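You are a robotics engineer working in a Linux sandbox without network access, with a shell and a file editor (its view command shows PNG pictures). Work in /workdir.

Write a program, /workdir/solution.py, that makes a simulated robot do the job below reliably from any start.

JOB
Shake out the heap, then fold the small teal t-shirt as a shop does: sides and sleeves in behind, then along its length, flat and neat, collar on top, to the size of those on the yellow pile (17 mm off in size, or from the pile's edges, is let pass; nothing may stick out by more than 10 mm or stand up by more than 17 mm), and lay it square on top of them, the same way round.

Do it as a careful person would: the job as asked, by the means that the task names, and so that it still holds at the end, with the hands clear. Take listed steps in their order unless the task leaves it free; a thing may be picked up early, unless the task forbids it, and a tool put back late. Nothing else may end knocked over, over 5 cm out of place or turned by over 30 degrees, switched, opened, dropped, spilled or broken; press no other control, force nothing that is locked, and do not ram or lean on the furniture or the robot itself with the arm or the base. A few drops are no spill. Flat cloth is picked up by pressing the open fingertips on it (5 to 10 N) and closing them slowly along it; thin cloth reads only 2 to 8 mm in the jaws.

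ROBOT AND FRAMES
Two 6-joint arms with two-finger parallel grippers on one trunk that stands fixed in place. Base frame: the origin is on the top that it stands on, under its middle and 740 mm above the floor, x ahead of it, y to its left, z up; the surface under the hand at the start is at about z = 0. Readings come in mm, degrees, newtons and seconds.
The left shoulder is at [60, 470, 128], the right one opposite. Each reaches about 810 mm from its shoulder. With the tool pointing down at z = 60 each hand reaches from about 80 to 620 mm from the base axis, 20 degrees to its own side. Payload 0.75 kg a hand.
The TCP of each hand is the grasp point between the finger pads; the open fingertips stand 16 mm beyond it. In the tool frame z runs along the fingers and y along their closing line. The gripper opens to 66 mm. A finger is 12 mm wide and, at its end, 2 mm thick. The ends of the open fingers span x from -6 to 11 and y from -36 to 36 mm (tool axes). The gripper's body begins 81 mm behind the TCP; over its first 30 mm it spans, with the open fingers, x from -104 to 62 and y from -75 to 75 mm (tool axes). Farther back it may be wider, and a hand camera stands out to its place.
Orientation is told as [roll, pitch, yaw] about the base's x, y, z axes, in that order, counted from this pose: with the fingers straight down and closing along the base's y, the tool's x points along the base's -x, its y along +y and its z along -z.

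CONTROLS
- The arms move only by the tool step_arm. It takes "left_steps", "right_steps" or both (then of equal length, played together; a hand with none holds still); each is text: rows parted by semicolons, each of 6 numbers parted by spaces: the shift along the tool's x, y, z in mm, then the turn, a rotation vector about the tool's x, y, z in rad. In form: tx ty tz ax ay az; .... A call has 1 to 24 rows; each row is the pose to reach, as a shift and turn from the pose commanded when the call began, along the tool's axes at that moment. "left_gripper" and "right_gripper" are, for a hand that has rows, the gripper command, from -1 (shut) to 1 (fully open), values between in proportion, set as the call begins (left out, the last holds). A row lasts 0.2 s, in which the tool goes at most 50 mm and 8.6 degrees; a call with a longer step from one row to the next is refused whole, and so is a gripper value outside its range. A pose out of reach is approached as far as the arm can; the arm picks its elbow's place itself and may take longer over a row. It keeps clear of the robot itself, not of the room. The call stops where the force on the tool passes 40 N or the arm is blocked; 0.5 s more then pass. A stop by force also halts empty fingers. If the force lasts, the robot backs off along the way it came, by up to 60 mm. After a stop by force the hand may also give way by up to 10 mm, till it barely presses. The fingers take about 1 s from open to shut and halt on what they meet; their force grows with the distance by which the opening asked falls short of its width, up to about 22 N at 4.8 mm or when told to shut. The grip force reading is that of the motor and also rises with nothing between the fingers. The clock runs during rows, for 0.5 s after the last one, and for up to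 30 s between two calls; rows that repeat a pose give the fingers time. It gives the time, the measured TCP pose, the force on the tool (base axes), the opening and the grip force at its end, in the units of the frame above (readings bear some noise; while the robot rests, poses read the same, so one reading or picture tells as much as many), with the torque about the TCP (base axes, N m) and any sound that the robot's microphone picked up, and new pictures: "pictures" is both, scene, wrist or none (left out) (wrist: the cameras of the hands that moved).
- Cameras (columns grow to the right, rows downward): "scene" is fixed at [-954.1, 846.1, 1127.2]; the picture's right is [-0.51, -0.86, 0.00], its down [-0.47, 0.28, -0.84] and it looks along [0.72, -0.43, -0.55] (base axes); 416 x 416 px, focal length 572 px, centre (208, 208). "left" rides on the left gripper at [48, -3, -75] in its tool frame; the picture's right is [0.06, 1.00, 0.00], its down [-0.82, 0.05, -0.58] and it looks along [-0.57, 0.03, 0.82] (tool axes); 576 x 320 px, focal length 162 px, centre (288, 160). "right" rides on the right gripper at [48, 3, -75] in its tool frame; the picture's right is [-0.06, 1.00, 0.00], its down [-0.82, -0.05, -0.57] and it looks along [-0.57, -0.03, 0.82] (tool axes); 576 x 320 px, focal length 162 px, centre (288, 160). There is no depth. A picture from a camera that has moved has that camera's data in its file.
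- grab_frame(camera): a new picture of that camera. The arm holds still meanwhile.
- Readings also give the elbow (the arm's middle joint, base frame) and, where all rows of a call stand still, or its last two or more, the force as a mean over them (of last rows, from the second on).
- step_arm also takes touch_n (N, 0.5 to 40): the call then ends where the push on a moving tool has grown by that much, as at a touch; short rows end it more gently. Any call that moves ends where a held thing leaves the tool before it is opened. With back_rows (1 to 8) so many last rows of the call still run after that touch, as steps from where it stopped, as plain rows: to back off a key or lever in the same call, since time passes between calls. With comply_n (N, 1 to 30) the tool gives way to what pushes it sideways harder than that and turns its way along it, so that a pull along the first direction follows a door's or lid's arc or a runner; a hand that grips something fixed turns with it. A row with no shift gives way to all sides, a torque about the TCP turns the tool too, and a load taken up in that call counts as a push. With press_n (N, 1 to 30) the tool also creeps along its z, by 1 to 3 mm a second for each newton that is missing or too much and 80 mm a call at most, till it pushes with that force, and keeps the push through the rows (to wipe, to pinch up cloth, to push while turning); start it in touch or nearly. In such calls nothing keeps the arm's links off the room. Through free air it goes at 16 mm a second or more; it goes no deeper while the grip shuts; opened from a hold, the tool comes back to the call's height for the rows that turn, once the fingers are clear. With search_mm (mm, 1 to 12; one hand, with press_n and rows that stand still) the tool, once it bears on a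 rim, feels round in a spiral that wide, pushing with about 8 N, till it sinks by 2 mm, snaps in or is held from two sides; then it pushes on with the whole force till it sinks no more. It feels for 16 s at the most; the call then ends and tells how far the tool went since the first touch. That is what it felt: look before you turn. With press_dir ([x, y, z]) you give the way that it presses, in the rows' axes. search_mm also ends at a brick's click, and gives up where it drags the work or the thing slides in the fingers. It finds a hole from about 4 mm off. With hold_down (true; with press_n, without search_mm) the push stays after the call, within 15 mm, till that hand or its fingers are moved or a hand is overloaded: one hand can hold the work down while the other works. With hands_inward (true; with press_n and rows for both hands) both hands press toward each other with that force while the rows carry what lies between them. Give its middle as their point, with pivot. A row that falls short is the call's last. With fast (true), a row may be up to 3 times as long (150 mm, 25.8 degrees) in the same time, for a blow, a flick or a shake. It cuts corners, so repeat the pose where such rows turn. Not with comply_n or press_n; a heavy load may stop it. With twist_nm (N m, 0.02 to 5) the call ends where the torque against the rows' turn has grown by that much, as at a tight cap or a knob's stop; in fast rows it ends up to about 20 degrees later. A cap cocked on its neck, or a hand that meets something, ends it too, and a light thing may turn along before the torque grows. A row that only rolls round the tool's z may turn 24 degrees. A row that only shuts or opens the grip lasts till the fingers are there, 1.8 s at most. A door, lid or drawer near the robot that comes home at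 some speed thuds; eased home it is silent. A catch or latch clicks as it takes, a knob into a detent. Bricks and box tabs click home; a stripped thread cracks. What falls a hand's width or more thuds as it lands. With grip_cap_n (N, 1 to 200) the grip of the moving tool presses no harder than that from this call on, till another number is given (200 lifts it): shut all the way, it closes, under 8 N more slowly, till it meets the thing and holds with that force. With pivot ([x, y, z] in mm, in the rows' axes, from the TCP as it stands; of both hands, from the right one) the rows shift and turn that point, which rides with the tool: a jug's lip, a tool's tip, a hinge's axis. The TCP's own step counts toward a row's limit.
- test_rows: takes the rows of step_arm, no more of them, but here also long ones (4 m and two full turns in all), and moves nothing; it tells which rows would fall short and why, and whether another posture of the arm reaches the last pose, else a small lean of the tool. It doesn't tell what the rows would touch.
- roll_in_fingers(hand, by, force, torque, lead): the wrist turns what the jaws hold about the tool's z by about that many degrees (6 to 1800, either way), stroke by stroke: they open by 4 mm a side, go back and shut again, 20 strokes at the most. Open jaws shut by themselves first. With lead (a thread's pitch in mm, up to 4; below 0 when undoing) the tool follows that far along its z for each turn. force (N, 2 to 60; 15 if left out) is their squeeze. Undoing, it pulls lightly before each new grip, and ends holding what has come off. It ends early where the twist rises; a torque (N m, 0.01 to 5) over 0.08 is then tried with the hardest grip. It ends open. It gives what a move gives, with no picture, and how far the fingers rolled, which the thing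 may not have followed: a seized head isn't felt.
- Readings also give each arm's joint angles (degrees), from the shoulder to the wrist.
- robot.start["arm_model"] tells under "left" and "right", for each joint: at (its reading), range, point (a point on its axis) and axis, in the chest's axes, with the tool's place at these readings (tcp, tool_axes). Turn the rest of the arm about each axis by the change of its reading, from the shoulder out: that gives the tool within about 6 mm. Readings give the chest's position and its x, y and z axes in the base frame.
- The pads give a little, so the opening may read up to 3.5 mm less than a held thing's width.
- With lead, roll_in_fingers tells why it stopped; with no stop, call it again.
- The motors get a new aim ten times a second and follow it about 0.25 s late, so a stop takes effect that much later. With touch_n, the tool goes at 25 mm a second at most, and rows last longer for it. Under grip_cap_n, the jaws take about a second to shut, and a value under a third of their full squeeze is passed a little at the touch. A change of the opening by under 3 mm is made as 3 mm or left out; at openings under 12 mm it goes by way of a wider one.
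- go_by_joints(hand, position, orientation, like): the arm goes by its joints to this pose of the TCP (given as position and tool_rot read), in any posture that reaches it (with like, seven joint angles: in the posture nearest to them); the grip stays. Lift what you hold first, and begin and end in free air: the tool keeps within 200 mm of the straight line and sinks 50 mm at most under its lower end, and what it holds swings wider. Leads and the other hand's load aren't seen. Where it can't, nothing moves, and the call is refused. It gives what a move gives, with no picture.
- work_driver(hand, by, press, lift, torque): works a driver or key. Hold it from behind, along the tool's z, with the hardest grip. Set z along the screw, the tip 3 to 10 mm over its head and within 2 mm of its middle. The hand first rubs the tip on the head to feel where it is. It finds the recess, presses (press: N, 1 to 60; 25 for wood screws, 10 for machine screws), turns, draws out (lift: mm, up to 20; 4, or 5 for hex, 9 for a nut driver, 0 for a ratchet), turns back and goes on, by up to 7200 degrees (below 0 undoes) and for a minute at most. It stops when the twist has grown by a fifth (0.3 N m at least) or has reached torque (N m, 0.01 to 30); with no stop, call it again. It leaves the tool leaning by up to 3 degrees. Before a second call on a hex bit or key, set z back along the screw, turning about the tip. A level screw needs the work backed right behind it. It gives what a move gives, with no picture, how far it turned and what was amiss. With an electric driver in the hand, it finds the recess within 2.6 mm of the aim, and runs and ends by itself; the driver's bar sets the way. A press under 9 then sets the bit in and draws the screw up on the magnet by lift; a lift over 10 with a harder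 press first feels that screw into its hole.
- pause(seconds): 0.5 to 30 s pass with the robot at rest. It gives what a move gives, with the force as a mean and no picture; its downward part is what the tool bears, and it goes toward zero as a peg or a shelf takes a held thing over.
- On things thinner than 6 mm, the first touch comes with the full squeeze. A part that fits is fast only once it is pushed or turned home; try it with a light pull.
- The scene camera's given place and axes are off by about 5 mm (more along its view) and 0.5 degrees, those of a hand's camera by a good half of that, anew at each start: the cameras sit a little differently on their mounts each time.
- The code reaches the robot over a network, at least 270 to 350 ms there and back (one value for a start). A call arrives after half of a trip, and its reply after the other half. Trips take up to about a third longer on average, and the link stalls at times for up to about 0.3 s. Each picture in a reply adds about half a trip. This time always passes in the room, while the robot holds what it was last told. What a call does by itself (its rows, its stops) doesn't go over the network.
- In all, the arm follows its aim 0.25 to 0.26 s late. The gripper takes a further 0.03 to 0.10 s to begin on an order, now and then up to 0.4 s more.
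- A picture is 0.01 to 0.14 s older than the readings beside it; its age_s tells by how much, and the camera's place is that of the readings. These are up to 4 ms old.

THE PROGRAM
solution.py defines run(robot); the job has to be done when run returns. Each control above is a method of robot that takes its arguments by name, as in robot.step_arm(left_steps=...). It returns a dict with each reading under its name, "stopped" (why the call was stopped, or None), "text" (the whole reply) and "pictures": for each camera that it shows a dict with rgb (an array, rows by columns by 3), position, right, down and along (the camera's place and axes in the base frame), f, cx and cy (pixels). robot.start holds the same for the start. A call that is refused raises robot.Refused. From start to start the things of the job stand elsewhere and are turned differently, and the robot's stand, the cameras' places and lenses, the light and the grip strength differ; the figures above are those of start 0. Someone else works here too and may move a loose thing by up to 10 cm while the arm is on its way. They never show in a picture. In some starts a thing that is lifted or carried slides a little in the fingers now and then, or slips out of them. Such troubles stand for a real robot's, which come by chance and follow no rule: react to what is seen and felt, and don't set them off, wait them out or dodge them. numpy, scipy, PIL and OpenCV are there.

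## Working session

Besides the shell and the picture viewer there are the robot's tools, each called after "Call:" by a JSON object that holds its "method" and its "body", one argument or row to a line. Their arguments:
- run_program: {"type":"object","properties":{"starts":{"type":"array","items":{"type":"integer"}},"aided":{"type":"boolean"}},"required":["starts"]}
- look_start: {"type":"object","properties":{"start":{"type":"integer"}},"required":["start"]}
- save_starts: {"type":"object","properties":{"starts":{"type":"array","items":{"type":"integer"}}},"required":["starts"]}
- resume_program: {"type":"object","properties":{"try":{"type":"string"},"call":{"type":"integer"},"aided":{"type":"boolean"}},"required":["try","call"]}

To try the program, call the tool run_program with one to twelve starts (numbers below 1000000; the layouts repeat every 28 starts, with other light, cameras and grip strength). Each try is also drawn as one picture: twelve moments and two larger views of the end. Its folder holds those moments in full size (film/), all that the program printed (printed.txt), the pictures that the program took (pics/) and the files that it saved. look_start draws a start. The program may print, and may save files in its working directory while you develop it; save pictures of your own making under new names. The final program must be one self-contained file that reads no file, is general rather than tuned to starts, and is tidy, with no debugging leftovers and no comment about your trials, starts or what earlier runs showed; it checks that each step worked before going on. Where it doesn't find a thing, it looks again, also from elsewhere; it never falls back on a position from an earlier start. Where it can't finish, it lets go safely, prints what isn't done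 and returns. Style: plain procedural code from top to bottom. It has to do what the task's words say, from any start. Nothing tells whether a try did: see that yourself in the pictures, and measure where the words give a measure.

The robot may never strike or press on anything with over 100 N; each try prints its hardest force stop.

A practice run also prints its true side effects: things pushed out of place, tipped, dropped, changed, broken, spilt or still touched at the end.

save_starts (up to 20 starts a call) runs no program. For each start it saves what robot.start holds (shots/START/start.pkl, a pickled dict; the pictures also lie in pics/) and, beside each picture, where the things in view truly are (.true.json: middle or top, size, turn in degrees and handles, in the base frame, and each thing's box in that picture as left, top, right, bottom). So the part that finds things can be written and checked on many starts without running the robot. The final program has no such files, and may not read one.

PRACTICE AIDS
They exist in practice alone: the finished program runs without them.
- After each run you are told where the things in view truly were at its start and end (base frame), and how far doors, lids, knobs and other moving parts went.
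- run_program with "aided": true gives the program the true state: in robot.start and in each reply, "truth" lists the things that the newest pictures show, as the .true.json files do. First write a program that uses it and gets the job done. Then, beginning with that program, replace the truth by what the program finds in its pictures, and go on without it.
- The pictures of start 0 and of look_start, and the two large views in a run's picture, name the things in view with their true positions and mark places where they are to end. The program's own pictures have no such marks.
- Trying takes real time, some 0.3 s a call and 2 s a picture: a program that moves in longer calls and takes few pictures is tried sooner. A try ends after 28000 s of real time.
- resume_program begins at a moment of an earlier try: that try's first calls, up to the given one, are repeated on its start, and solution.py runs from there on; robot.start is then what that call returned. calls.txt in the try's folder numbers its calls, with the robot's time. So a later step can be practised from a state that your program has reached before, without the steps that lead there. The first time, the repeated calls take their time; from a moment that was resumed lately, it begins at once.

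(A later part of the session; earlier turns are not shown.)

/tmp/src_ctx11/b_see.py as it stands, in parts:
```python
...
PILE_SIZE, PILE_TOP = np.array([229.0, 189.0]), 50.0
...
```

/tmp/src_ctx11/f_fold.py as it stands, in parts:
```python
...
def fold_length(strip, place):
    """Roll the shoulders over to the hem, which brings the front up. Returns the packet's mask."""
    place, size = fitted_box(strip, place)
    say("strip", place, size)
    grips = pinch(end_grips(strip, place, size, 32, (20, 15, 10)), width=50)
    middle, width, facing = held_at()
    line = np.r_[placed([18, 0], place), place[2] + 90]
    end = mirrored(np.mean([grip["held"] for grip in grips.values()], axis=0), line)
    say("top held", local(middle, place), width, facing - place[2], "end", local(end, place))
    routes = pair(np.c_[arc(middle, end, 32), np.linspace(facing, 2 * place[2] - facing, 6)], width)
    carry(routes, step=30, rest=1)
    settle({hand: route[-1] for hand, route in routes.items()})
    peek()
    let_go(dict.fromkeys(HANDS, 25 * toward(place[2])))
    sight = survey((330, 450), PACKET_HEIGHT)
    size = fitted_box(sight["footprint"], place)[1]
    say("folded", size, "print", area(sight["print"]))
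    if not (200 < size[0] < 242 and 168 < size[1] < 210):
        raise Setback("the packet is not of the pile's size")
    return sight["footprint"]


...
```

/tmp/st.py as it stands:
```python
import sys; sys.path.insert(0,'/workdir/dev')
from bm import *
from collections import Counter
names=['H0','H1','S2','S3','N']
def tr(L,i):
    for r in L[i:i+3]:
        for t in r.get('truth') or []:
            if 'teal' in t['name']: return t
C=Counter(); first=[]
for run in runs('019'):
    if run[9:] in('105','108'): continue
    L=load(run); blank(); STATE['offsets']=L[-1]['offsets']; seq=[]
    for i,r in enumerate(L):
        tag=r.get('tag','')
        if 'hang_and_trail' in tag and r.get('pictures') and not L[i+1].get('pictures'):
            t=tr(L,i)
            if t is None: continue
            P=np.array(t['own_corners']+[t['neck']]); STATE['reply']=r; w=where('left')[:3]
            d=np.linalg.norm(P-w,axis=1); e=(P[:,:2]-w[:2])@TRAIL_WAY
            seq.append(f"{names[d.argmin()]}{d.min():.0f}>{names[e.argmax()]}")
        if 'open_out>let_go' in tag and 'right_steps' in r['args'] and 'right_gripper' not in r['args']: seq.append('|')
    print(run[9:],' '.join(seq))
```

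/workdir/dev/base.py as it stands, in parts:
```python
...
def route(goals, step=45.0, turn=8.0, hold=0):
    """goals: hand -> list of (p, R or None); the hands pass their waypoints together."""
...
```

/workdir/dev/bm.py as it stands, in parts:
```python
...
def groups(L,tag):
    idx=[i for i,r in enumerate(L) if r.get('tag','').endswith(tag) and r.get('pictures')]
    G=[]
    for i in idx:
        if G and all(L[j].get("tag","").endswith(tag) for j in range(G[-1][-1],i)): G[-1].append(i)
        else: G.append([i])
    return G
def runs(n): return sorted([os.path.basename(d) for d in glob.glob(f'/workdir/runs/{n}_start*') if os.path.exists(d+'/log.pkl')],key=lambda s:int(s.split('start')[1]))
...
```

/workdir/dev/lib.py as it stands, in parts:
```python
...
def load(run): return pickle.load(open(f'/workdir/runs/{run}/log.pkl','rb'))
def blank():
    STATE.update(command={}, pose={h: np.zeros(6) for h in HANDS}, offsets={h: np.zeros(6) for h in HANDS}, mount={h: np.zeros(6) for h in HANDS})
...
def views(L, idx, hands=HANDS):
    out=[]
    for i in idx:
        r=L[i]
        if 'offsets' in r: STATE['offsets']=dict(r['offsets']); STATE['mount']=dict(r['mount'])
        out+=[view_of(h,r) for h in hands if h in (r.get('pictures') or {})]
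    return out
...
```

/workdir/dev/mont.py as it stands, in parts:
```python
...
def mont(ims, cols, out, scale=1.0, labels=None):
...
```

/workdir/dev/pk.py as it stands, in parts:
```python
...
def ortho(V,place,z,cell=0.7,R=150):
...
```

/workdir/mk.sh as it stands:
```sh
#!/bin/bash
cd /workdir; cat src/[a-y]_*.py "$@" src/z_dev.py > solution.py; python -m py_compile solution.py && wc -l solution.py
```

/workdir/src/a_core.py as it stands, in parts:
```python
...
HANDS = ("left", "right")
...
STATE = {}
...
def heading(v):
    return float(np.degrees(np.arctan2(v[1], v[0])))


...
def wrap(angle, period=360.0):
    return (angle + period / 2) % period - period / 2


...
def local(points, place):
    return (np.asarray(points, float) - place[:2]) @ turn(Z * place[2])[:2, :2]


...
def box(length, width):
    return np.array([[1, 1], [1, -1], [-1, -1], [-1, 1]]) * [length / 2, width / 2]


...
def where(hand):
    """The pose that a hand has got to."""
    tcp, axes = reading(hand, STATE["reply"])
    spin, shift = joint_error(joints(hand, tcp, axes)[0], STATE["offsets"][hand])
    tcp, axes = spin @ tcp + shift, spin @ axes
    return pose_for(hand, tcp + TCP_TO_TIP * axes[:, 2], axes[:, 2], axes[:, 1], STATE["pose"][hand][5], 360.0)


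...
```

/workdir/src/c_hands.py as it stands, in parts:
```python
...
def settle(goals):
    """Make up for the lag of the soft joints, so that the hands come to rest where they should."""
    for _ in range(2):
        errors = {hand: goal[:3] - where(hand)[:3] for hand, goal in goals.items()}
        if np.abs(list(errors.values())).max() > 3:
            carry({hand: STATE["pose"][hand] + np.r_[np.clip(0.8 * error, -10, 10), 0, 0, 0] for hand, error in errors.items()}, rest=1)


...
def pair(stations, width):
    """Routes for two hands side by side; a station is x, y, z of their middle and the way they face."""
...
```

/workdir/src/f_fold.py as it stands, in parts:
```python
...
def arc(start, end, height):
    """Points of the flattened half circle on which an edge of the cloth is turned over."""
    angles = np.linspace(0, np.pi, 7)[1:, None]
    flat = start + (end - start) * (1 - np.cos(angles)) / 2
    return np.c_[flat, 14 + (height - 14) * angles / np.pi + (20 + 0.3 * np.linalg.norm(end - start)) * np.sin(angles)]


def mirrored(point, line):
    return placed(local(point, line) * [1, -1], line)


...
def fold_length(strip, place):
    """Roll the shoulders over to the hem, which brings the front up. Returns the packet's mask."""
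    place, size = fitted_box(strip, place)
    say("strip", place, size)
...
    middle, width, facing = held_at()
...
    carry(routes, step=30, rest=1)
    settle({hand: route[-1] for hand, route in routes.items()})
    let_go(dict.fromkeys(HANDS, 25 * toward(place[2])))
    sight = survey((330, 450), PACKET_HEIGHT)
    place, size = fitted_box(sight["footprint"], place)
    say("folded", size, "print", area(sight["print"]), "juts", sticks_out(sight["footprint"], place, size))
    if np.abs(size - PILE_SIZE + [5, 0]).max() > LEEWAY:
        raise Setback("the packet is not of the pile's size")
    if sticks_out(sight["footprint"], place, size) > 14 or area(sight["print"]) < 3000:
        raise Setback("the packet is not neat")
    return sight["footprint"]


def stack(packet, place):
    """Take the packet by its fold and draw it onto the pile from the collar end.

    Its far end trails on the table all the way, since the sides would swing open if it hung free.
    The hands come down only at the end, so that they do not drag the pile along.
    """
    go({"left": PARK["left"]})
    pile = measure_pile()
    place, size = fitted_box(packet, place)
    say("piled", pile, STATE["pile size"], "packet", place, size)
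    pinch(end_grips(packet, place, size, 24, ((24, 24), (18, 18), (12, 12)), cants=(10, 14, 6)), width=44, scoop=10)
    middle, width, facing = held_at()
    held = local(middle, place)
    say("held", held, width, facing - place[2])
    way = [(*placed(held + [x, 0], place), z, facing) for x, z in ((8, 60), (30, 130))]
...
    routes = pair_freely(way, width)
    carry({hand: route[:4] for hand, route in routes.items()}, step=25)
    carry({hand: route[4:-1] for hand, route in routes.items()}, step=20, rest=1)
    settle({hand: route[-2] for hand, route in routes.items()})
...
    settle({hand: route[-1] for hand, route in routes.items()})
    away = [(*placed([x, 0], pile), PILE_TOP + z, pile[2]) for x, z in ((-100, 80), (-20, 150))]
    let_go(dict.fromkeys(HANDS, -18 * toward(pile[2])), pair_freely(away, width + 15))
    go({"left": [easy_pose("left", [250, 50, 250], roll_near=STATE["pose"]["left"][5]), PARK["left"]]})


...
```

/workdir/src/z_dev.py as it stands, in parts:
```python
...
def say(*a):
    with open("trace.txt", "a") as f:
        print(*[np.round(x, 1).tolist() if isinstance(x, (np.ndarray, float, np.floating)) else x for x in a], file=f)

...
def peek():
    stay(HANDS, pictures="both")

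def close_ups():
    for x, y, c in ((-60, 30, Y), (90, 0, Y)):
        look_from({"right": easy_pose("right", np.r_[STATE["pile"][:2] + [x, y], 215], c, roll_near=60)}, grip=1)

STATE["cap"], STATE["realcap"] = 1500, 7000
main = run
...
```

View /workdir/v/a.png

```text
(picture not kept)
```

```bash
cd /workdir; python - <<'E'
def sub(f,a,b):
    s=open('src/'+f).read(); assert s.count(a)==1,(f,a); open('src/'+f,'w').write(s.replace(a,b))
sub('f_fold.py','''pile[2] + wrap(facing - place[2]) + 1) for x, y, z in
            ((160, 170, 130), (132, 0, 130), (60, 0, 140), (-10, 0, 135),
             (-55, 0, PILE_TOP + 62), (-81, 0, PILE_TOP + 48), (-87, 0, PILE_TOP + 28))]''','''pile[2] + 1) for x, y, z in
            ((160, 170, 130), (132, 0, 130), (60, 0, 140), (-10, 0, 140),
             (-56, 0, PILE_TOP + 78), (-68, 0, PILE_TOP + 62), (-87, 0, PILE_TOP + 29))]''')
sub('f_fold.py','''for hand, route in routes.items()}, step=10, rest=1)
    peek()
''','''for hand, route in routes.items()}, step=12, rest=1)
    settle({hand: route[-1] for hand, route in routes.items()})
''')
sub('f_fold.py','''    end = mirrored(np.mean([grip["held"] for grip in grips.values()], axis=0), line)
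    say("top held", local(middle, place), width, facing - place[2], "end", local(end, place))
    routes = pair(np.c_[arc(middle, end, 32), np.linspace(facing, 2 * place[2] - facing, 6)], width)
''','''    left, right = (mirrored(grips[hand]["held"], line) for hand in HANDS)
    say("top held", local(middle, place), width, facing - place[2], "end", local(left, place), local(right, place))
    routes = pair(np.c_[arc(middle, (left + right) / 2, 32), np.linspace(facing, heading(left - right) - 90, 6)], width)
''')
s=open('src/f_fold.py').read().replace('    peek()\n',''); open('src/f_fold.py','w').write(s)
s=open('src/g_run.py').read().replace('    close_ups()\n',''); open('src/g_run.py','w').write(s)
sub('z_dev.py','= 600, 5400','= 1500, 7000')
E
sed -n '/^def fold_length/,$p' src/f_fold.py; ./mk.sh dev/dryF.py; bash dev/drysome.sh 15 22 12 1 4 20 | cut -c1-250; grep -h "shirt is" /tmp/dry/o_*.txt | sort | uniq -c
```

```text
def fold_length(strip, place):
    """Roll the shoulders over to the hem, which brings the front up. Returns the packet's mask."""
    place, size = fitted_box(strip, place)
    say("strip", place, size)
    grips = pinch(end_grips(strip, place, size, 32, ((30, 18), (26, 14), (20, 10))), width=50)
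    middle, width, facing = held_at()
    line = np.r_[placed([21, 0], place), place[2] + 90]
    left, right = (mirrored(grips[hand]["held"], line) for hand in HANDS)
    say("top held", local(middle, place), width, facing - place[2], "end", local(left, place), local(right, place))
    routes = pair(np.c_[arc(middle, (left + right) / 2, 32), np.linspace(facing, heading(left - right) - 90, 6)], width)
    carry(routes, step=30, rest=1)
    settle({hand: route[-1] for hand, route in routes.items()})
    let_go(dict.fromkeys(HANDS, 25 * toward(place[2])))
    sight = survey((330, 450), PACKET_HEIGHT)
    place, size = fitted_box(sight["footprint"], place)
    say("folded", size, "print", area(sight["print"]), "juts", sticks_out(sight["footprint"], place, size))
    if np.abs(size - PILE_SIZE + [5, 0]).max() > LEEWAY:
        raise Setback("the packet is not of the pile's size")
    if sticks_out(sight["footprint"], place, size) > 14 or area(sight["print"]) < 3000:
        raise Setback("the packet is not neat")
    return sight["footprint"]


def stack(packet, place):
    """Take the packet by its fold and draw it onto the pile from the collar end.

    Its far end trails on the table all the way, since the sides would swing open if it hung free.
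    The hands come down only at the end, so that they do not drag the pile along.
    """
    go({"left": PARK["left"]})
    pile = measure_pile()
    place, size = fitted_box(packet, place)
    say("piled", pile, STATE["pile size"], "packet", place, size)
    pinch(end_grips(packet, place, size, 24, ((24, 24), (18, 18), (12, 12)), cants=(10, 14, 6)), width=44, scoop=10)
    middle, width, facing = held_at()
    held = local(middle, place)
    say("held", held, width, facing - place[2])
    way = [(*placed(held + [x, 0], place), z, facing) for x, z in ((8, 60), (30, 130))]
    way += [(*placed([x, y + held[1] + 3], pile), z, pile[2] + 1) for x, y, z in
            ((160, 170, 130), (132, 0, 130), (60, 0, 140), (-10, 0, 140),
             (-56, 0, PILE_TOP + 78), (-68, 0, PILE_TOP + 62), (-87, 0, PILE_TOP + 29))]
    routes = pair_freely(way, width)
    carry({hand: route[:4] for hand, route in routes.items()}, step=25)
    carry({hand: route[4:-1] for hand, route in routes.items()}, step=20, rest=1)
    settle({hand: route[-2] for hand, route in routes.items()})
    carry({hand: STATE["pose"][hand] + route[-1] - route[-2] for hand, route in routes.items()}, step=12, rest=1)
    settle({hand: route[-1] for hand, route in routes.items()})
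    away = [(*placed([x, 0], pile), PILE_TOP + z, pile[2]) for x, z in ((-100, 80), (-20, 150))]
    let_go(dict.fromkeys(HANDS, -18 * toward(pile[2])), pair_freely(away, width + 15))
    go({"left": [easy_pose("left", [250, 50, 250], roll_near=STATE["pose"]["left"][5]), PARK["left"]]})


def pat_flat():
    """Press the packet down all round with the right hand's open fingers."""
    pile = STATE["pile"]
    for spot in placed([[86, 52], [86, -52], [8, -55], [8, 55], [-80, 62], [-80, -62]], pile):
        pose = easy_pose("right", np.r_[spot, PILE_TOP + 75], toward(pile[2]), roll_near=STATE["pose"]["right"][5] / 2)
        go({"right": pose}, grip=jaws(36))
        go({"right": shifted("right", pose, -40 * Z)}, step=20)
        stay(["right"], press_n=7, rest=5)
        go({"right": pose})
1607 solution.py
15 READY [143.8, 154.6, -20.4] retried>stack  15 7 44 ;stack>let_go  15 7 44 ;stack>let_go  8 3 56 ; {'left mast': (array([ -15., -126.,   99.]), 18), 'arms': (array([ -21., -267.,  102;{'left mast': (array([ -10., -123.,  129.]), 20), 'arms': (array
22 READY [143.8, 160.6, -20.6]   
12 READY [144.3, 167.6, -20.9]  {'arms': (array([ 377., -132.,  148.]), 12)};{'arms': (array([ 110., -275.,  183.]), 15)}; 
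1 READY [143.8, 158.2, -20.5] stack>let_go  7 16 55 ; {'arms': (array([  26., -291.,   93.]), 15)};{'arms': (array([  26., -291.,   93.]), 15)};{'arms': (array([   8., -291.,  102.]), 7)}; 
4 READY [144.1, 143.4, -20.1]   
20 READY [144.4, 200.4, -22.0] stack>let_go  22 5 79 ;  
      6 The shirt is folded and lies on the pile.
```

```bash
cd /workdir; sed -i 's/y + held\[1\] + 3\]/y + held[1] + 4]/' src/f_fold.py; ./mk.sh; grep -n "peek()\|close_ups()" solution.py
```

```text
1572 solution.py
1541:def peek():
1544:def close_ups():
```

Call:
{"method": "run_program", "body": {
  "starts": [160,161,162,163,164,165,166,167,168,169,170,171],
  "aided": false
}}

```text
start 160: the program ran to its end; ended at 1395 s after 621 calls; force stops 1, the hardest at 40 N; side effects: none; picture: runs/037_start160/film.png
truly, at the start (base frame, mm): small teal t-shirt middle [190.0, 198.0, 37.0], its own corners (two of the hem, then the upper outer ends) [[197.0, 131.0, 1.0], [188.0, 189.0, 2.0], [297.0, 232.0, 1.0], [116.0, 143.0, 1.0]], the middle of its top edge [213.0, 241.0, 7.0], 18% lying open; washing basket middle [362.0, 499.0, 45.0], turned -171.0 degrees; folded yellow t-shirt middle [195.0, -176.0, 39.0], turned -89.0 degrees; folded yellow t-shirt middle [193.0, -173.0, 18.0], turned -91.0 degrees; right ironing board middle [192.0, -173.0, 4.0], turned -90.0 degrees
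truly, at the end (base frame, mm): small teal t-shirt middle [486.0, 76.0, 16.0], its own corners (two of the hem, then the upper outer ends) [[563.0, 58.0, 11.0], [554.0, 28.0, 9.0], [470.0, -3.0, 9.0], [463.0, 74.0, 5.0]], the middle of its top edge [585.0, 23.0, 19.0], 26% lying open; washing basket middle [362.0, 499.0, 45.0], turned -171.0 degrees; folded yellow t-shirt middle [195.0, -178.0, 39.0], turned -89.0 degrees
The shirt is not folded and stacked as asked: 'cap'

start 161: the program ran to its end; ended at 1313 s after 572 calls; force stops 0; side effects: none; picture: runs/037_start161/film.png
truly, at the start (base frame, mm): small teal t-shirt middle [170.0, 132.0, 37.0], its own corners (two of the hem, then the upper outer ends) [[163.0, 199.0, 1.0], [172.0, 141.0, 2.0], [63.0, 98.0, 1.0], [244.0, 187.0, 1.0]], the middle of its top edge [147.0, 89.0, 7.0], 18% lying open; washing basket middle [325.0, 437.0, 45.0], turned 169.0 degrees; folded yellow t-shirt middle [138.0, -239.0, 39.0], turned -98.0 degrees; folded yellow t-shirt middle [136.0, -242.0, 18.0], turned -100.0 degrees; right ironing board middle [136.0, -236.0, 4.0], turned -99.0 degrees
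truly, at the end (base frame, mm): small teal t-shirt middle [431.0, 109.0, 11.0], its own corners (two of the hem, then the upper outer ends) [[366.0, -2.0, 19.0], [440.0, -101.0, 2.0], [220.0, 101.0, 2.0], [588.0, 277.0, 10.0]], the middle of its top edge [398.0, 259.0, 10.0], 62% lying open; folded yellow t-shirt middle [140.0, -239.0, 39.0], turned -98.0 degrees; folded yellow t-shirt middle [139.0, -242.0, 18.0], turned -100.0 degrees; right ironing board middle [136.0, -235.0, 4.0], turned -99.0 degrees; washing basket middle [325.0, 437.0, 45.0], turned 169.0 degrees
The shirt is not folded and stacked as asked: 'cap'

start 162: the program ran to its end; ended at 678 s after 285 calls; force stops 0; side effects: none; picture: runs/037_start162/film.png
truly, at the start (base frame, mm): small teal t-shirt middle [220.0, 182.0, 37.0], its own corners (two of the hem, then the upper outer ends) [[213.0, 249.0, 1.0], [222.0, 191.0, 2.0], [113.0, 148.0, 1.0], [294.0, 237.0, 1.0]], the middle of its top edge [197.0, 139.0, 7.0], 18% lying open; washing basket middle [398.0, 514.0, 45.0], turned 175.0 degrees; folded yellow t-shirt middle [158.0, -223.0, 39.0], turned -104.0 degrees; folded yellow t-shirt middle [156.0, -221.0, 18.0], turned -107.0 degrees; right ironing board middle [156.0, -219.0, 4.0], turned -105.0 degrees
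truly, at the end (base frame, mm): small teal t-shirt middle [146.0, -228.0, 62.0], its own corners (two of the hem, then the upper outer ends) [[224.0, -224.0, 62.0], [214.0, -266.0, 67.0], [176.0, -325.0, 57.0], [130.0, -201.0, 55.0]], the middle of its top edge [258.0, -255.0, 51.0], 29% lying open; washing basket middle [398.0, 514.0, 45.0], turned 175.0 degrees; folded yellow t-shirt middle [158.0, -223.0, 39.0], turned -104.0 degrees; folded yellow t-shirt middle [156.0, -221.0, 18.0], turned -107.0 degrees; right ironing board middle [156.0, -219.0, 4.0], turned -105.0 degrees
The shirt is folded and lies on the pile.

start 163: the program ran to its end; ended at 1036 s after 457 calls; force stops 0; side effects: none; picture: runs/037_start163/film.png
truly, at the start (base frame, mm): small teal t-shirt middle [220.0, 182.0, 37.0], its own corners (two of the hem, then the upper outer ends) [[213.0, 249.0, 1.0], [222.0, 191.0, 2.0], [113.0, 148.0, 1.0], [294.0, 237.0, 1.0]], the middle of its top edge [197.0, 139.0, 7.0], 18% lying open; washing basket middle [385.0, 542.0, 45.0], turned 174.0 degrees; folded yellow t-shirt middle [152.0, -230.0, 39.0], turned -111.0 degrees; folded yellow t-shirt middle [150.0, -223.0, 18.0], turned -113.0 degrees; right ironing board middle [151.0, -226.0, 4.0], turned -112.0 degrees
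truly, at the end (base frame, mm): small teal t-shirt middle [144.0, -223.0, 63.0], its own corners (two of the hem, then the upper outer ends) [[216.0, -236.0, 59.0], [204.0, -260.0, 63.0], [200.0, -234.0, 61.0], [130.0, -216.0, 55.0]], the middle of its top edge [249.0, -272.0, 51.0], 29% lying open; washing basket middle [385.0, 542.0, 45.0], turned 174.0 degrees; folded yellow t-shirt middle [152.0, -230.0, 39.0], turned -111.0 degrees; folded yellow t-shirt middle [150.0, -223.0, 18.0], turned -113.0 degrees; right ironing board middle [151.0, -226.0, 4.0], turned -112.0 degrees
The shirt is folded and lies on the pile.

start 164: the program ran to its end; ended at 464 s after 200 calls; force stops 0; side effects: none; picture: runs/037_start164/film.png
truly, at the start (base frame, mm): small teal t-shirt middle [120.0, 182.0, 37.0], its own corners (two of the hem, then the upper outer ends) [[113.0, 249.0, 1.0], [122.0, 191.0, 2.0], [13.0, 148.0, 1.0], [194.0, 237.0, 1.0]], the middle of its top edge [97.0, 139.0, 7.0], 18% lying open; washing basket middle [321.0, 522.0, 45.0], turned -177.0 degrees; folded yellow t-shirt middle [87.0, -221.0, 39.0], turned -73.0 degrees; folded yellow t-shirt middle [85.0, -213.0, 18.0], turned -76.0 degrees
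truly, at the end (base frame, mm): small teal t-shirt middle [64.0, -231.0, 64.0], its own corners (two of the hem, then the upper outer ends) [[142.0, -208.0, 61.0], [141.0, -217.0, 61.0], [74.0, -298.0, 66.0], [10.0, -197.0, 68.0]], the middle of its top edge [186.0, -195.0, 54.0], 28% lying open; washing basket middle [321.0, 522.0, 45.0], turned -177.0 degrees; folded yellow t-shirt middle [86.0, -221.0, 39.0], turned -73.0 degrees; folded yellow t-shirt middle [85.0, -213.0, 18.0], turned -76.0 degrees; right ironing board middle [83.0, -219.0, 4.0], turned -74.0 degrees
The shirt is folded and lies on the pile.

start 165: the program ran to its end; ended at 1142 s after 478 calls; force stops 1, the hardest at 40 N; side effects: none; picture: runs/037_start165/film.png
truly, at the start (base frame, mm): small teal t-shirt middle [220.0, 182.0, 37.0], its own corners (two of the hem, then the upper outer ends) [[213.0, 249.0, 1.0], [222.0, 191.0, 2.0], [113.0, 148.0, 1.0], [294.0, 237.0, 1.0]], the middle of its top edge [197.0, 139.0, 7.0], 18% lying open; washing basket middle [390.0, 495.0, 45.0], turned -162.0 degrees; folded yellow t-shirt middle [178.0, -225.0, 39.0], turned -86.0 degrees; folded yellow t-shirt middle [179.0, -220.0, 18.0], turned -89.0 degrees; right ironing board middle [175.0, -222.0, 4.0], turned -87.0 degrees
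truly, at the end (base frame, mm): small teal t-shirt middle [181.0, -206.0, 63.0], its own corners (two of the hem, then the upper outer ends) [[256.0, -217.0, 55.0], [280.0, -221.0, 60.0], [191.0, -174.0, 63.0], [158.0, -198.0, 54.0]], the middle of its top edge [306.0, -206.0, 57.0], 28% lying open; washing basket middle [390.0, 495.0, 45.0], turned -162.0 degrees; folded yellow t-shirt middle [201.0, -205.0, 39.0], turned -83.0 degrees; folded yellow t-shirt middle [202.0, -197.0, 18.0], turned -86.0 degrees; right ironing board middle [198.0, -202.0, 4.0], turned -84.0 degrees
The shirt is folded and lies on the pile.

start 166: the program ran to its end; ended at 1370 s after 570 calls; force stops 1, the hardest at 40 N; side effects: none; picture: runs/037_start166/film.png
truly, at the start (base frame, mm): small teal t-shirt middle [220.0, 182.0, 37.0], its own corners (two of the hem, then the upper outer ends) [[213.0, 249.0, 1.0], [222.0, 191.0, 2.0], [113.0, 148.0, 1.0], [294.0, 237.0, 1.0]], the middle of its top edge [197.0, 139.0, 7.0], 18% lying open; washing basket middle [351.0, 492.0, 45.0], turned 176.0 degrees; folded yellow t-shirt middle [167.0, -223.0, 39.0], turned -82.0 degrees; folded yellow t-shirt middle [167.0, -215.0, 18.0], turned -85.0 degrees; right ironing board middle [164.0, -221.0, 4.0], turned -83.0 degrees
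truly, at the end (base frame, mm): small teal t-shirt middle [340.0, 113.0, 4.0], its own corners (two of the hem, then the upper outer ends) [[611.0, 157.0, 13.0], [472.0, -125.0, 5.0], [159.0, -30.0, 3.0], [336.0, 352.0, 1.0]], the middle of its top edge [164.0, 190.0, 2.0], 95% lying open
The shirt is not folded and stacked as asked: 'cap'

start 167: the program ran to its end; ended at 844 s after 346 calls; force stops 0; side effects: none; picture: runs/037_start167/film.png
truly, at the start (base frame, mm): small teal t-shirt middle [190.0, 198.0, 37.0], its own corners (two of the hem, then the upper outer ends) [[197.0, 131.0, 1.0], [188.0, 189.0, 2.0], [297.0, 232.0, 1.0], [116.0, 143.0, 1.0]], the middle of its top edge [213.0, 241.0, 7.0], 18% lying open; washing basket middle [355.0, 542.0, 45.0], turned -179.0 degrees; folded yellow t-shirt middle [151.0, -212.0, 39.0], turned -81.0 degrees; folded yellow t-shirt middle [151.0, -203.0, 18.0], turned -84.0 degrees; right ironing board middle [148.0, -209.0, 4.0], turned -83.0 degrees
truly, at the end (base frame, mm): small teal t-shirt middle [132.0, -209.0, 63.0], its own corners (two of the hem, then the upper outer ends) [[203.0, -191.0, 63.0], [215.0, -207.0, 63.0], [171.0, -162.0, 71.0], [97.0, -197.0, 63.0]], the middle of its top edge [249.0, -195.0, 53.0], 28% lying open; washing basket middle [355.0, 542.0, 45.0], turned -179.0 degrees; folded yellow t-shirt middle [148.0, -212.0, 39.0], turned -81.0 degrees; folded yellow t-shirt middle [150.0, -203.0, 18.0], turned -84.0 degrees; right ironing board middle [148.0, -209.0, 4.0], turned -83.0 degrees
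The shirt is folded and lies on the pile.

start 168: the program ran to its end; ended at 436 s after 183 calls; force stops 0; side effects: none; picture: runs/037_start168/film.png
truly, at the start (base frame, mm): small teal t-shirt middle [190.0, 198.0, 37.0], its own corners (two of the hem, then the upper outer ends) [[197.0, 131.0, 1.0], [188.0, 189.0, 2.0], [297.0, 232.0, 1.0], [116.0, 143.0, 1.0]], the middle of its top edge [213.0, 241.0, 7.0], 18% lying open; washing basket middle [416.0, 529.0, 45.0], turned -178.0 degrees; folded yellow t-shirt middle [185.0, -220.0, 39.0], turned -89.0 degrees; folded yellow t-shirt middle [183.0, -217.0, 18.0], turned -92.0 degrees; right ironing board middle [182.0, -217.0, 4.0], turned -91.0 degrees
truly, at the end (base frame, mm): small teal t-shirt middle [172.0, -219.0, 62.0], its own corners (two of the hem, then the upper outer ends) [[231.0, -222.0, 64.0], [254.0, -245.0, 60.0], [201.0, -249.0, 58.0], [145.0, -166.0, 59.0]], the middle of its top edge [295.0, -212.0, 52.0], 30% lying open; folded yellow t-shirt middle [184.0, -220.0, 39.0], turned -89.0 degrees; washing basket middle [416.0, 529.0, 45.0], turned -178.0 degrees; folded yellow t-shirt middle [183.0, -217.0, 18.0], turned -92.0 degrees; right ironing board middle [182.0, -217.0, 4.0], turned -91.0 degrees
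The shirt is folded and lies on the pile.

start 169: the program ran to its end; ended at 1407 s after 588 calls; force stops 0; side effects: none; picture: runs/037_start169/film.png
truly, at the start (base frame, mm): small teal t-shirt middle [140.0, 148.0, 37.0], its own corners (two of the hem, then the upper outer ends) [[147.0, 81.0, 1.0], [138.0, 139.0, 2.0], [247.0, 182.0, 1.0], [66.0, 93.0, 1.0]], the middle of its top edge [163.0, 191.0, 7.0], 18% lying open; washing basket middle [345.0, 474.0, 45.0], turned 177.0 degrees; folded yellow t-shirt middle [99.0, -222.0, 39.0], turned -83.0 degrees; folded yellow t-shirt middle [99.0, -215.0, 18.0], turned -86.0 degrees; right ironing board middle [96.0, -220.0, 4.0], turned -84.0 degrees
truly, at the end (base frame, mm): small teal t-shirt middle [342.0, 86.0, 5.0], its own corners (two of the hem, then the upper outer ends) [[609.0, 148.0, 3.0], [488.0, -131.0, 12.0], [177.0, -44.0, 23.0], [315.0, 339.0, 7.0]], the middle of its top edge [155.0, 148.0, 2.0], 91% lying open; folded yellow t-shirt middle [98.0, -223.0, 39.0], turned -83.0 degrees; folded yellow t-shirt middle [100.0, -215.0, 18.0], turned -86.0 degrees; right ironing board middle [96.0, -220.0, 4.0], turned -84.0 degrees
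The shirt is not folded and stacked as asked: 'cap'

start 170: the program ran to its end; ended at 865 s after 373 calls; force stops 0; side effects: none; picture: runs/037_start170/film.png
truly, at the start (base frame, mm): small teal t-shirt middle [170.0, 182.0, 37.0], its own corners (two of the hem, then the upper outer ends) [[163.0, 249.0, 1.0], [172.0, 191.0, 2.0], [63.0, 148.0, 1.0], [244.0, 237.0, 1.0]], the middle of its top edge [147.0, 139.0, 7.0], 18% lying open; washing basket middle [337.0, 509.0, 45.0], turned -174.0 degrees; folded yellow t-shirt middle [96.0, -226.0, 39.0], turned -107.0 degrees; folded yellow t-shirt middle [94.0, -221.0, 18.0], turned -110.0 degrees; right ironing board middle [94.0, -222.0, 4.0], turned -109.0 degrees
truly, at the end (base frame, mm): small teal t-shirt middle [79.0, -216.0, 63.0], its own corners (two of the hem, then the upper outer ends) [[147.0, -226.0, 59.0], [139.0, -257.0, 62.0], [131.0, -198.0, 68.0], [59.0, -204.0, 54.0]], the middle of its top edge [197.0, -251.0, 52.0], 28% lying open; washing basket middle [337.0, 509.0, 45.0], turned -174.0 degrees; folded yellow t-shirt middle [96.0, -226.0, 39.0], turned -107.0 degrees; folded yellow t-shirt middle [94.0, -221.0, 18.0], turned -110.0 degrees; right ironing board middle [94.0, -222.0, 4.0], turned -109.0 degrees
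The shirt is folded and lies on the pile.

start 171: the program ran to its end; ended at 525 s after 219 calls; force stops 0; side effects: none; picture: runs/037_start171/film.png
truly, at the start (base frame, mm): small teal t-shirt middle [220.0, 182.0, 37.0], its own corners (two of the hem, then the upper outer ends) [[213.0, 249.0, 1.0], [222.0, 191.0, 2.0], [113.0, 148.0, 1.0], [294.0, 237.0, 1.0]], the middle of its top edge [197.0, 139.0, 7.0], 18% lying open; washing basket middle [337.0, 538.0, 45.0], turned 177.0 degrees; folded yellow t-shirt middle [199.0, -222.0, 39.0], turned -94.0 degrees; folded yellow t-shirt middle [197.0, -223.0, 18.0], turned -96.0 degrees; right ironing board middle [196.0, -219.0, 4.0], turned -95.0 degrees
truly, at the end (base frame, mm): small teal t-shirt middle [189.0, -233.0, 62.0], its own corners (two of the hem, then the upper outer ends) [[271.0, -245.0, 56.0], [263.0, -269.0, 61.0], [197.0, -334.0, 62.0], [175.0, -250.0, 54.0]], the middle of its top edge [310.0, -224.0, 52.0], 29% lying open; folded yellow t-shirt middle [199.0, -223.0, 39.0], turned -94.0 degrees; washing basket middle [337.0, 538.0, 45.0], turned 177.0 degrees; folded yellow t-shirt middle [197.0, -223.0, 18.0], turned -96.0 degrees; right ironing board middle [196.0, -220.0, 4.0], turned -95.0 degrees
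The shirt is folded and lies on the pile.
```

```bash
cd /workdir; for s in 160 161 162 163 164 165 166 167 168 169 170 171; do echo "== $s"; awk '/^\[/{match($0,/t=[0-9]+/); t=substr($0,RSTART+2,RLENGTH-2)} /^(READY|SETBACK|MISSED|folded|laid|tucked)/{print t, $0} /STOP/{print t, "STOP", $2}' runs/037_start$s/trace.txt | sed -E 's/do_job>|fold_and_stack>//g; s/corners .*juts/juts/' | cut -c1-130; done
```

```text
== 160
153 READY [146.1, 186.6, -21.5]
285 folded [221.8, 198.2] print 6540.0 juts 3.1
374 laid [1.1, -9.3] -5.8 [221.0, 196.6] wanted [218.5, 184.6] juts 3.3
374 SETBACK the folded shirt does not lie square on the pile
706 STOP spread>lay_better>lay_by_shoulders>pinch>nip
737 READY [114.8, 193.8, -19.3]
814 MISSED left
886 folded [222.1, 196.1] print 6520.0 juts 2.7
974 laid [5.1, -4.8] -5.4 [228.1, 191.4] wanted [217.8, 184.6] juts 3.3
974 SETBACK the folded shirt does not lie square on the pile
1212 READY [154.6, 194.8, -20.0]
1313 MISSED left
1341 MISSED left
== 161
156 READY [164.8, 149.2, -23.1]
169 MISSED right
304 folded [216.2, 185.9] print 7108.0 juts 2.0
402 laid [-9.6, 3.8] 1.3 [209.1, 190.3] wanted [223.3, 187.9] juts 1.2
402 SETBACK the folded shirt does not lie square on the pile
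710 MISSED right
714 SETBACK the fingers caught no cloth
778 READY [158.6, 130.4, -17.7]
792 MISSED right
929 folded [216.8, 182.8] print 7796.0 juts 5.8
1026 laid [-8.0, -5.3] -2.3 [212.4, 181.3] wanted [223.3, 188.1] juts 2.8
1026 SETBACK the folded shirt does not lie square on the pile
== 162
422 READY [154.9, 143.0, -19.1]
527 MISSED left
577 folded [216.7, 184.2] print 7040.0 juts 5.0
671 laid [0.4, -5.9] 0.3 [216.1, 190.9] wanted [222.3, 188.4] juts 5.4
== 163
154 READY [154.5, 152.3, -21.7]
277 folded [227.8, 207.6] print 6916.0 juts 2.1
277 SETBACK the packet is not of the pile's size
820 READY [145.7, 151.4, -20.2]
941 folded [210.1, 184.1] print 7156.0 juts 6.4
1030 laid [1.2, 3.6] -0.6 [209.7, 187.1] wanted [223.8, 189.2] juts 3.3
== 164
240 READY [143.5, 176.5, -22.0]
360 folded [213.6, 188.1] print 6868.0 juts 2.5
457 laid [-2.8, -4.8] -2.1 [220.7, 184.4] wanted [220.5, 187.5] juts 2.2
== 165
85 STOP spread>lay_better>open_out>lay_between>shake
85 SETBACK the cloth slipped from a hand
438 SETBACK the cloth slipped from a hand
589 STOP spread>lay_better>lay_by_shoulders>pinch>nip
589 MISSED left
594 SETBACK the fingers caught no cloth
917 READY [132.8, 144.3, -21.0]
1045 folded [218.0, 190.0] print 7096.0 juts 10.4
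1135 laid [1.0, -3.6] -3.0 [215.8, 191.2] wanted [220.6, 188.7] juts 7.4
== 166
250 STOP spread>lay_better>lay_by_shoulders
250 SETBACK the cloth slipped from a hand
439 STOP spread>lay_better>lay_by_sleeves>lay_between>shake
439 SETBACK the cloth slipped from a hand
623 READY [158.1, 143.0, -21.0]
727 MISSED left
778 folded [210.7, 187.9] print 6588.0 juts 4.1
875 laid [-8.6, -3.2] -3.4 [206.5, 185.3] wanted [220.2, 188.6] juts 5.7
875 SETBACK the folded shirt does not lie square on the pile
1247 MISSED right
1251 SETBACK the fingers caught no cloth
== 167
611 READY [150.0, 162.0, -21.4]
736 folded [212.6, 186.5] print 7032.0 juts 5.9
836 laid [-6.8, 4.0] 0.3 [209.5, 183.7] wanted [219.0, 186.8] juts 4.0
== 168
200 READY [163.7, 159.4, -24.1]
334 folded [222.0, 198.5] print 7076.0 juts 0.8
429 laid [3.6, 1.8] 2.5 [222.1, 201.7] wanted [220.3, 187.1] juts 3.4
== 169
201 READY [148.1, 151.3, -21.8]
334 folded [211.0, 191.0] print 6448.0 juts 3.6
432 laid [-9.2, 6.3] 5.7 [219.4, 187.7] wanted [220.3, 188.5] juts 4.4
432 SETBACK the folded shirt does not lie square on the pile
1000 READY [147.7, 165.4, -23.1]
1128 folded [210.7, 203.6] print 6624.0 juts 5.6
1227 laid [6.1, 7.2] 5.5 [230.6, 189.9] wanted [219.2, 188.8] juts 2.8
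1227 SETBACK the folded shirt does not lie square on the pile
== 170
162 READY [158.9, 146.8, -22.3]
189 SETBACK the right side did not fold in straight
257 MISSED right
262 SETBACK the fingers caught no cloth
632 READY [153.1, 134.9, -19.2]
765 folded [221.2, 178.5] print 7404.0 juts 3.3
858 laid [-2.0, 1.6] 0.6 [220.2, 180.8] wanted [224.3, 189.3] juts 2.8
== 171
269 READY [150.0, 130.0, -20.3]
376 MISSED left
427 folded [215.8, 186.7] print 7320.0 juts 2.8
518 laid [5.8, -9.4] -1.2 [218.1, 198.1] wanted [221.1, 188.1] juts 9.1
```

```bash
cd /workdir/dev; cat > y6.py <<'E'
from pk import *
import re
ims=[];lab=[]
for run in runs('037'):
    L=load(run); blank(); T=open(f'../runs/{run}/trace.txt').read().split('\n')
    P=[[np.array(eval(x)) for x in re.findall(r'\[[^\]]*\]',l)] for l in T if l.startswith('piled')]
    laid=[l for l in T if l.startswith('laid')]
    G=groups(L,'check_pile>pile_views'); M=groups(L,'measure_pile>pile_views')
    for k,g in enumerate(G):
        m=[x for x in M if x[-1]<g[0]]; pile=P[len(m)-1][0]; 
        i=max(i for i in range(g[0]) if L[i].get('tag','').endswith('stack>let_go'))-3
        STATE['offsets']=L[i]['offsets']; STATE['reply']=L[i]
        H=[np.r_[local(where(h)[:2],pile),where(h)[2:5]].round().astype(int).tolist() for h in HANDS]
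        print(run[9:],pile,H,L[i]['left_opening'],L[i]['right_opening'],laid[k][:40], 'offL',L[i]['offsets']['left'].round(1))
        im,to=ortho(views(L,g),pile,66,cell=1.0); B=box(*P[len(m)-1][1]+[5,14]); cv2.polylines(im,[np.array([to(p) for p in B])],True,(255,0,255),1)
        for h in H: cv2.circle(im,to(h),3,(0,0,255),-1)
        ims.append(im); lab.append(run[9:])
mont(ims,5,'/workdir/v/a.png',1.0,lab)
E
python y6.py
```

```text
160 [ 184.3 -175.5    0.8] [[-88, 71, 72, 37, -10], [-88, -56, 77, 4, 13]] 4.1 5.9 laid [1.1, -9.3] -5.8 [221.0, 196.6] wan offL [ 0.1  0.1 -0.6  0.3  1.   1.8]
160 [ 183.8 -177.5    0.7] [[-89, 73, 80, 39, -10], [-86, -61, 79, 2, 13]] 3.0 3.7 laid [5.1, -4.8] -5.4 [228.1, 191.4] wan offL [ 0.1  0.1 -0.6  0.3  1.   1.8]
161 [ 133.2 -236.1   -8.4] [[-88, 66, 80, 54, -20], [-86, -58, 79, -5, 22]] 5.9 5.9 laid [-9.6, 3.8] 1.3 [209.1, 190.3] want offL [ 0.5 -0.8  0.3 -1.8 -1.  -2.1]
161 [ 133.4 -236.    -8.6] [[-88, 66, 80, 55, -20], [-86, -57, 79, -2, 22]] 7.0 3.1 laid [-8.0, -5.3] -2.3 [212.4, 181.3] wa offL [ 0.5 -0.8  0.3 -1.8 -1.  -2.1]
162 [ 150.4 -220.4  -14.8] [[-88, 62, 81, 53, -19], [-86, -57, 79, -3, 10]] 5.9 3.3 laid [0.4, -5.9] 0.3 [216.1, 190.9] want offL [ 0.2 -0.3 -0.2 -1.1 -0.5  0.5]
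163 [ 150.6 -224.3  -21.2] [[-87, 71, 80, 44, -17], [-87, -56, 80, -5, -1]] 4.3 2.7 laid [1.2, 3.6] -0.6 [209.7, 187.1] want offL [ 0.1 -0.2 -0.3  0.3 -0.4 -3.7]
164 [  75.6 -225.6   15.6] [[-87, 64, 80, 45, -12], [-86, -62, 79, 0, 34]] 4.5 3.8 laid [-2.8, -4.8] -2.1 [220.7, 184.4] wa offL [ 0.1 -0.2 -0.2 -1.9 -1.2 -1.2]
165 [ 188.6 -208.     7.5] [[-89, 72, 82, 40, -5], [-86, -61, 79, -5, 17]] 3.0 3.7 laid [1.0, -3.6] -3.0 [215.8, 191.2] wan offL [ 0.7 -0.  -0.1 -3.   0.9 -2.1]
166 [ 171.7 -175.5   10.9] [[-88, 67, 80, 41, -1], [-86, -61, 79, 0, 14]] 4.1 5.5 laid [-8.6, -3.2] -3.4 [206.5, 185.3] wa offL [-0.6  0.2 -0.4  2.1 -0.2 -3.3]
167 [ 137.5 -211.6    7.8] [[-89, 71, 78, 43, -21], [-86, -62, 80, 8, 36]] 6.3 3.0 laid [-6.8, 4.0] 0.3 [209.5, 183.7] want offL [ 0.  -0.  -0.2  0.1  2.  -0.1]
168 [ 177.1 -217.8   -0.5] [[-88, 68, 80, 38, -20], [-86, -65, 79, -3, 25]] 4.6 2.7 laid [3.6, 1.8] 2.5 [222.1, 201.7] wante offL [ 0.5  0.1 -0.2 -1.4  0.1 -2.7]
169 [  94.1 -222.2    5.7] [[-88, 66, 79, 51, -16], [-85, -63, 79, 4, 35]] 6.1 5.0 laid [-9.2, 6.3] 5.7 [219.4, 187.7] want offL [ 0.6 -0.1 -0.2 -1.   0.4 -0.9]
169 [  94.6 -222.5    6.1] [[-87, 72, 77, 44, -20], [-84, -70, 80, 2, 35]] 4.9 1.8 laid [6.1, 7.2] 5.5 [230.6, 189.9] wante offL [ 0.6 -0.1 -0.2 -1.   0.4 -0.9]
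170 [  96.5 -222.8  -18.1] [[-89, 63, 81, 50, -34], [-86, -56, 79, 14, 29]] 5.3 3.3 laid [-2.0, 1.6] 0.6 [220.2, 180.8] want offL [-0.3  0.6 -1.5  1.6  0.2  0.2]
171 [ 193.7 -222.5   -4.3] [[-89, 68, 81, 46, -14], [-86, -59, 79, -7, 11]] 3.6 3.0 laid [5.8, -9.4] -1.2 [218.1, 198.1] wan offL [-0.5  1.  -1.4  2.   0.3 -0.8]
```

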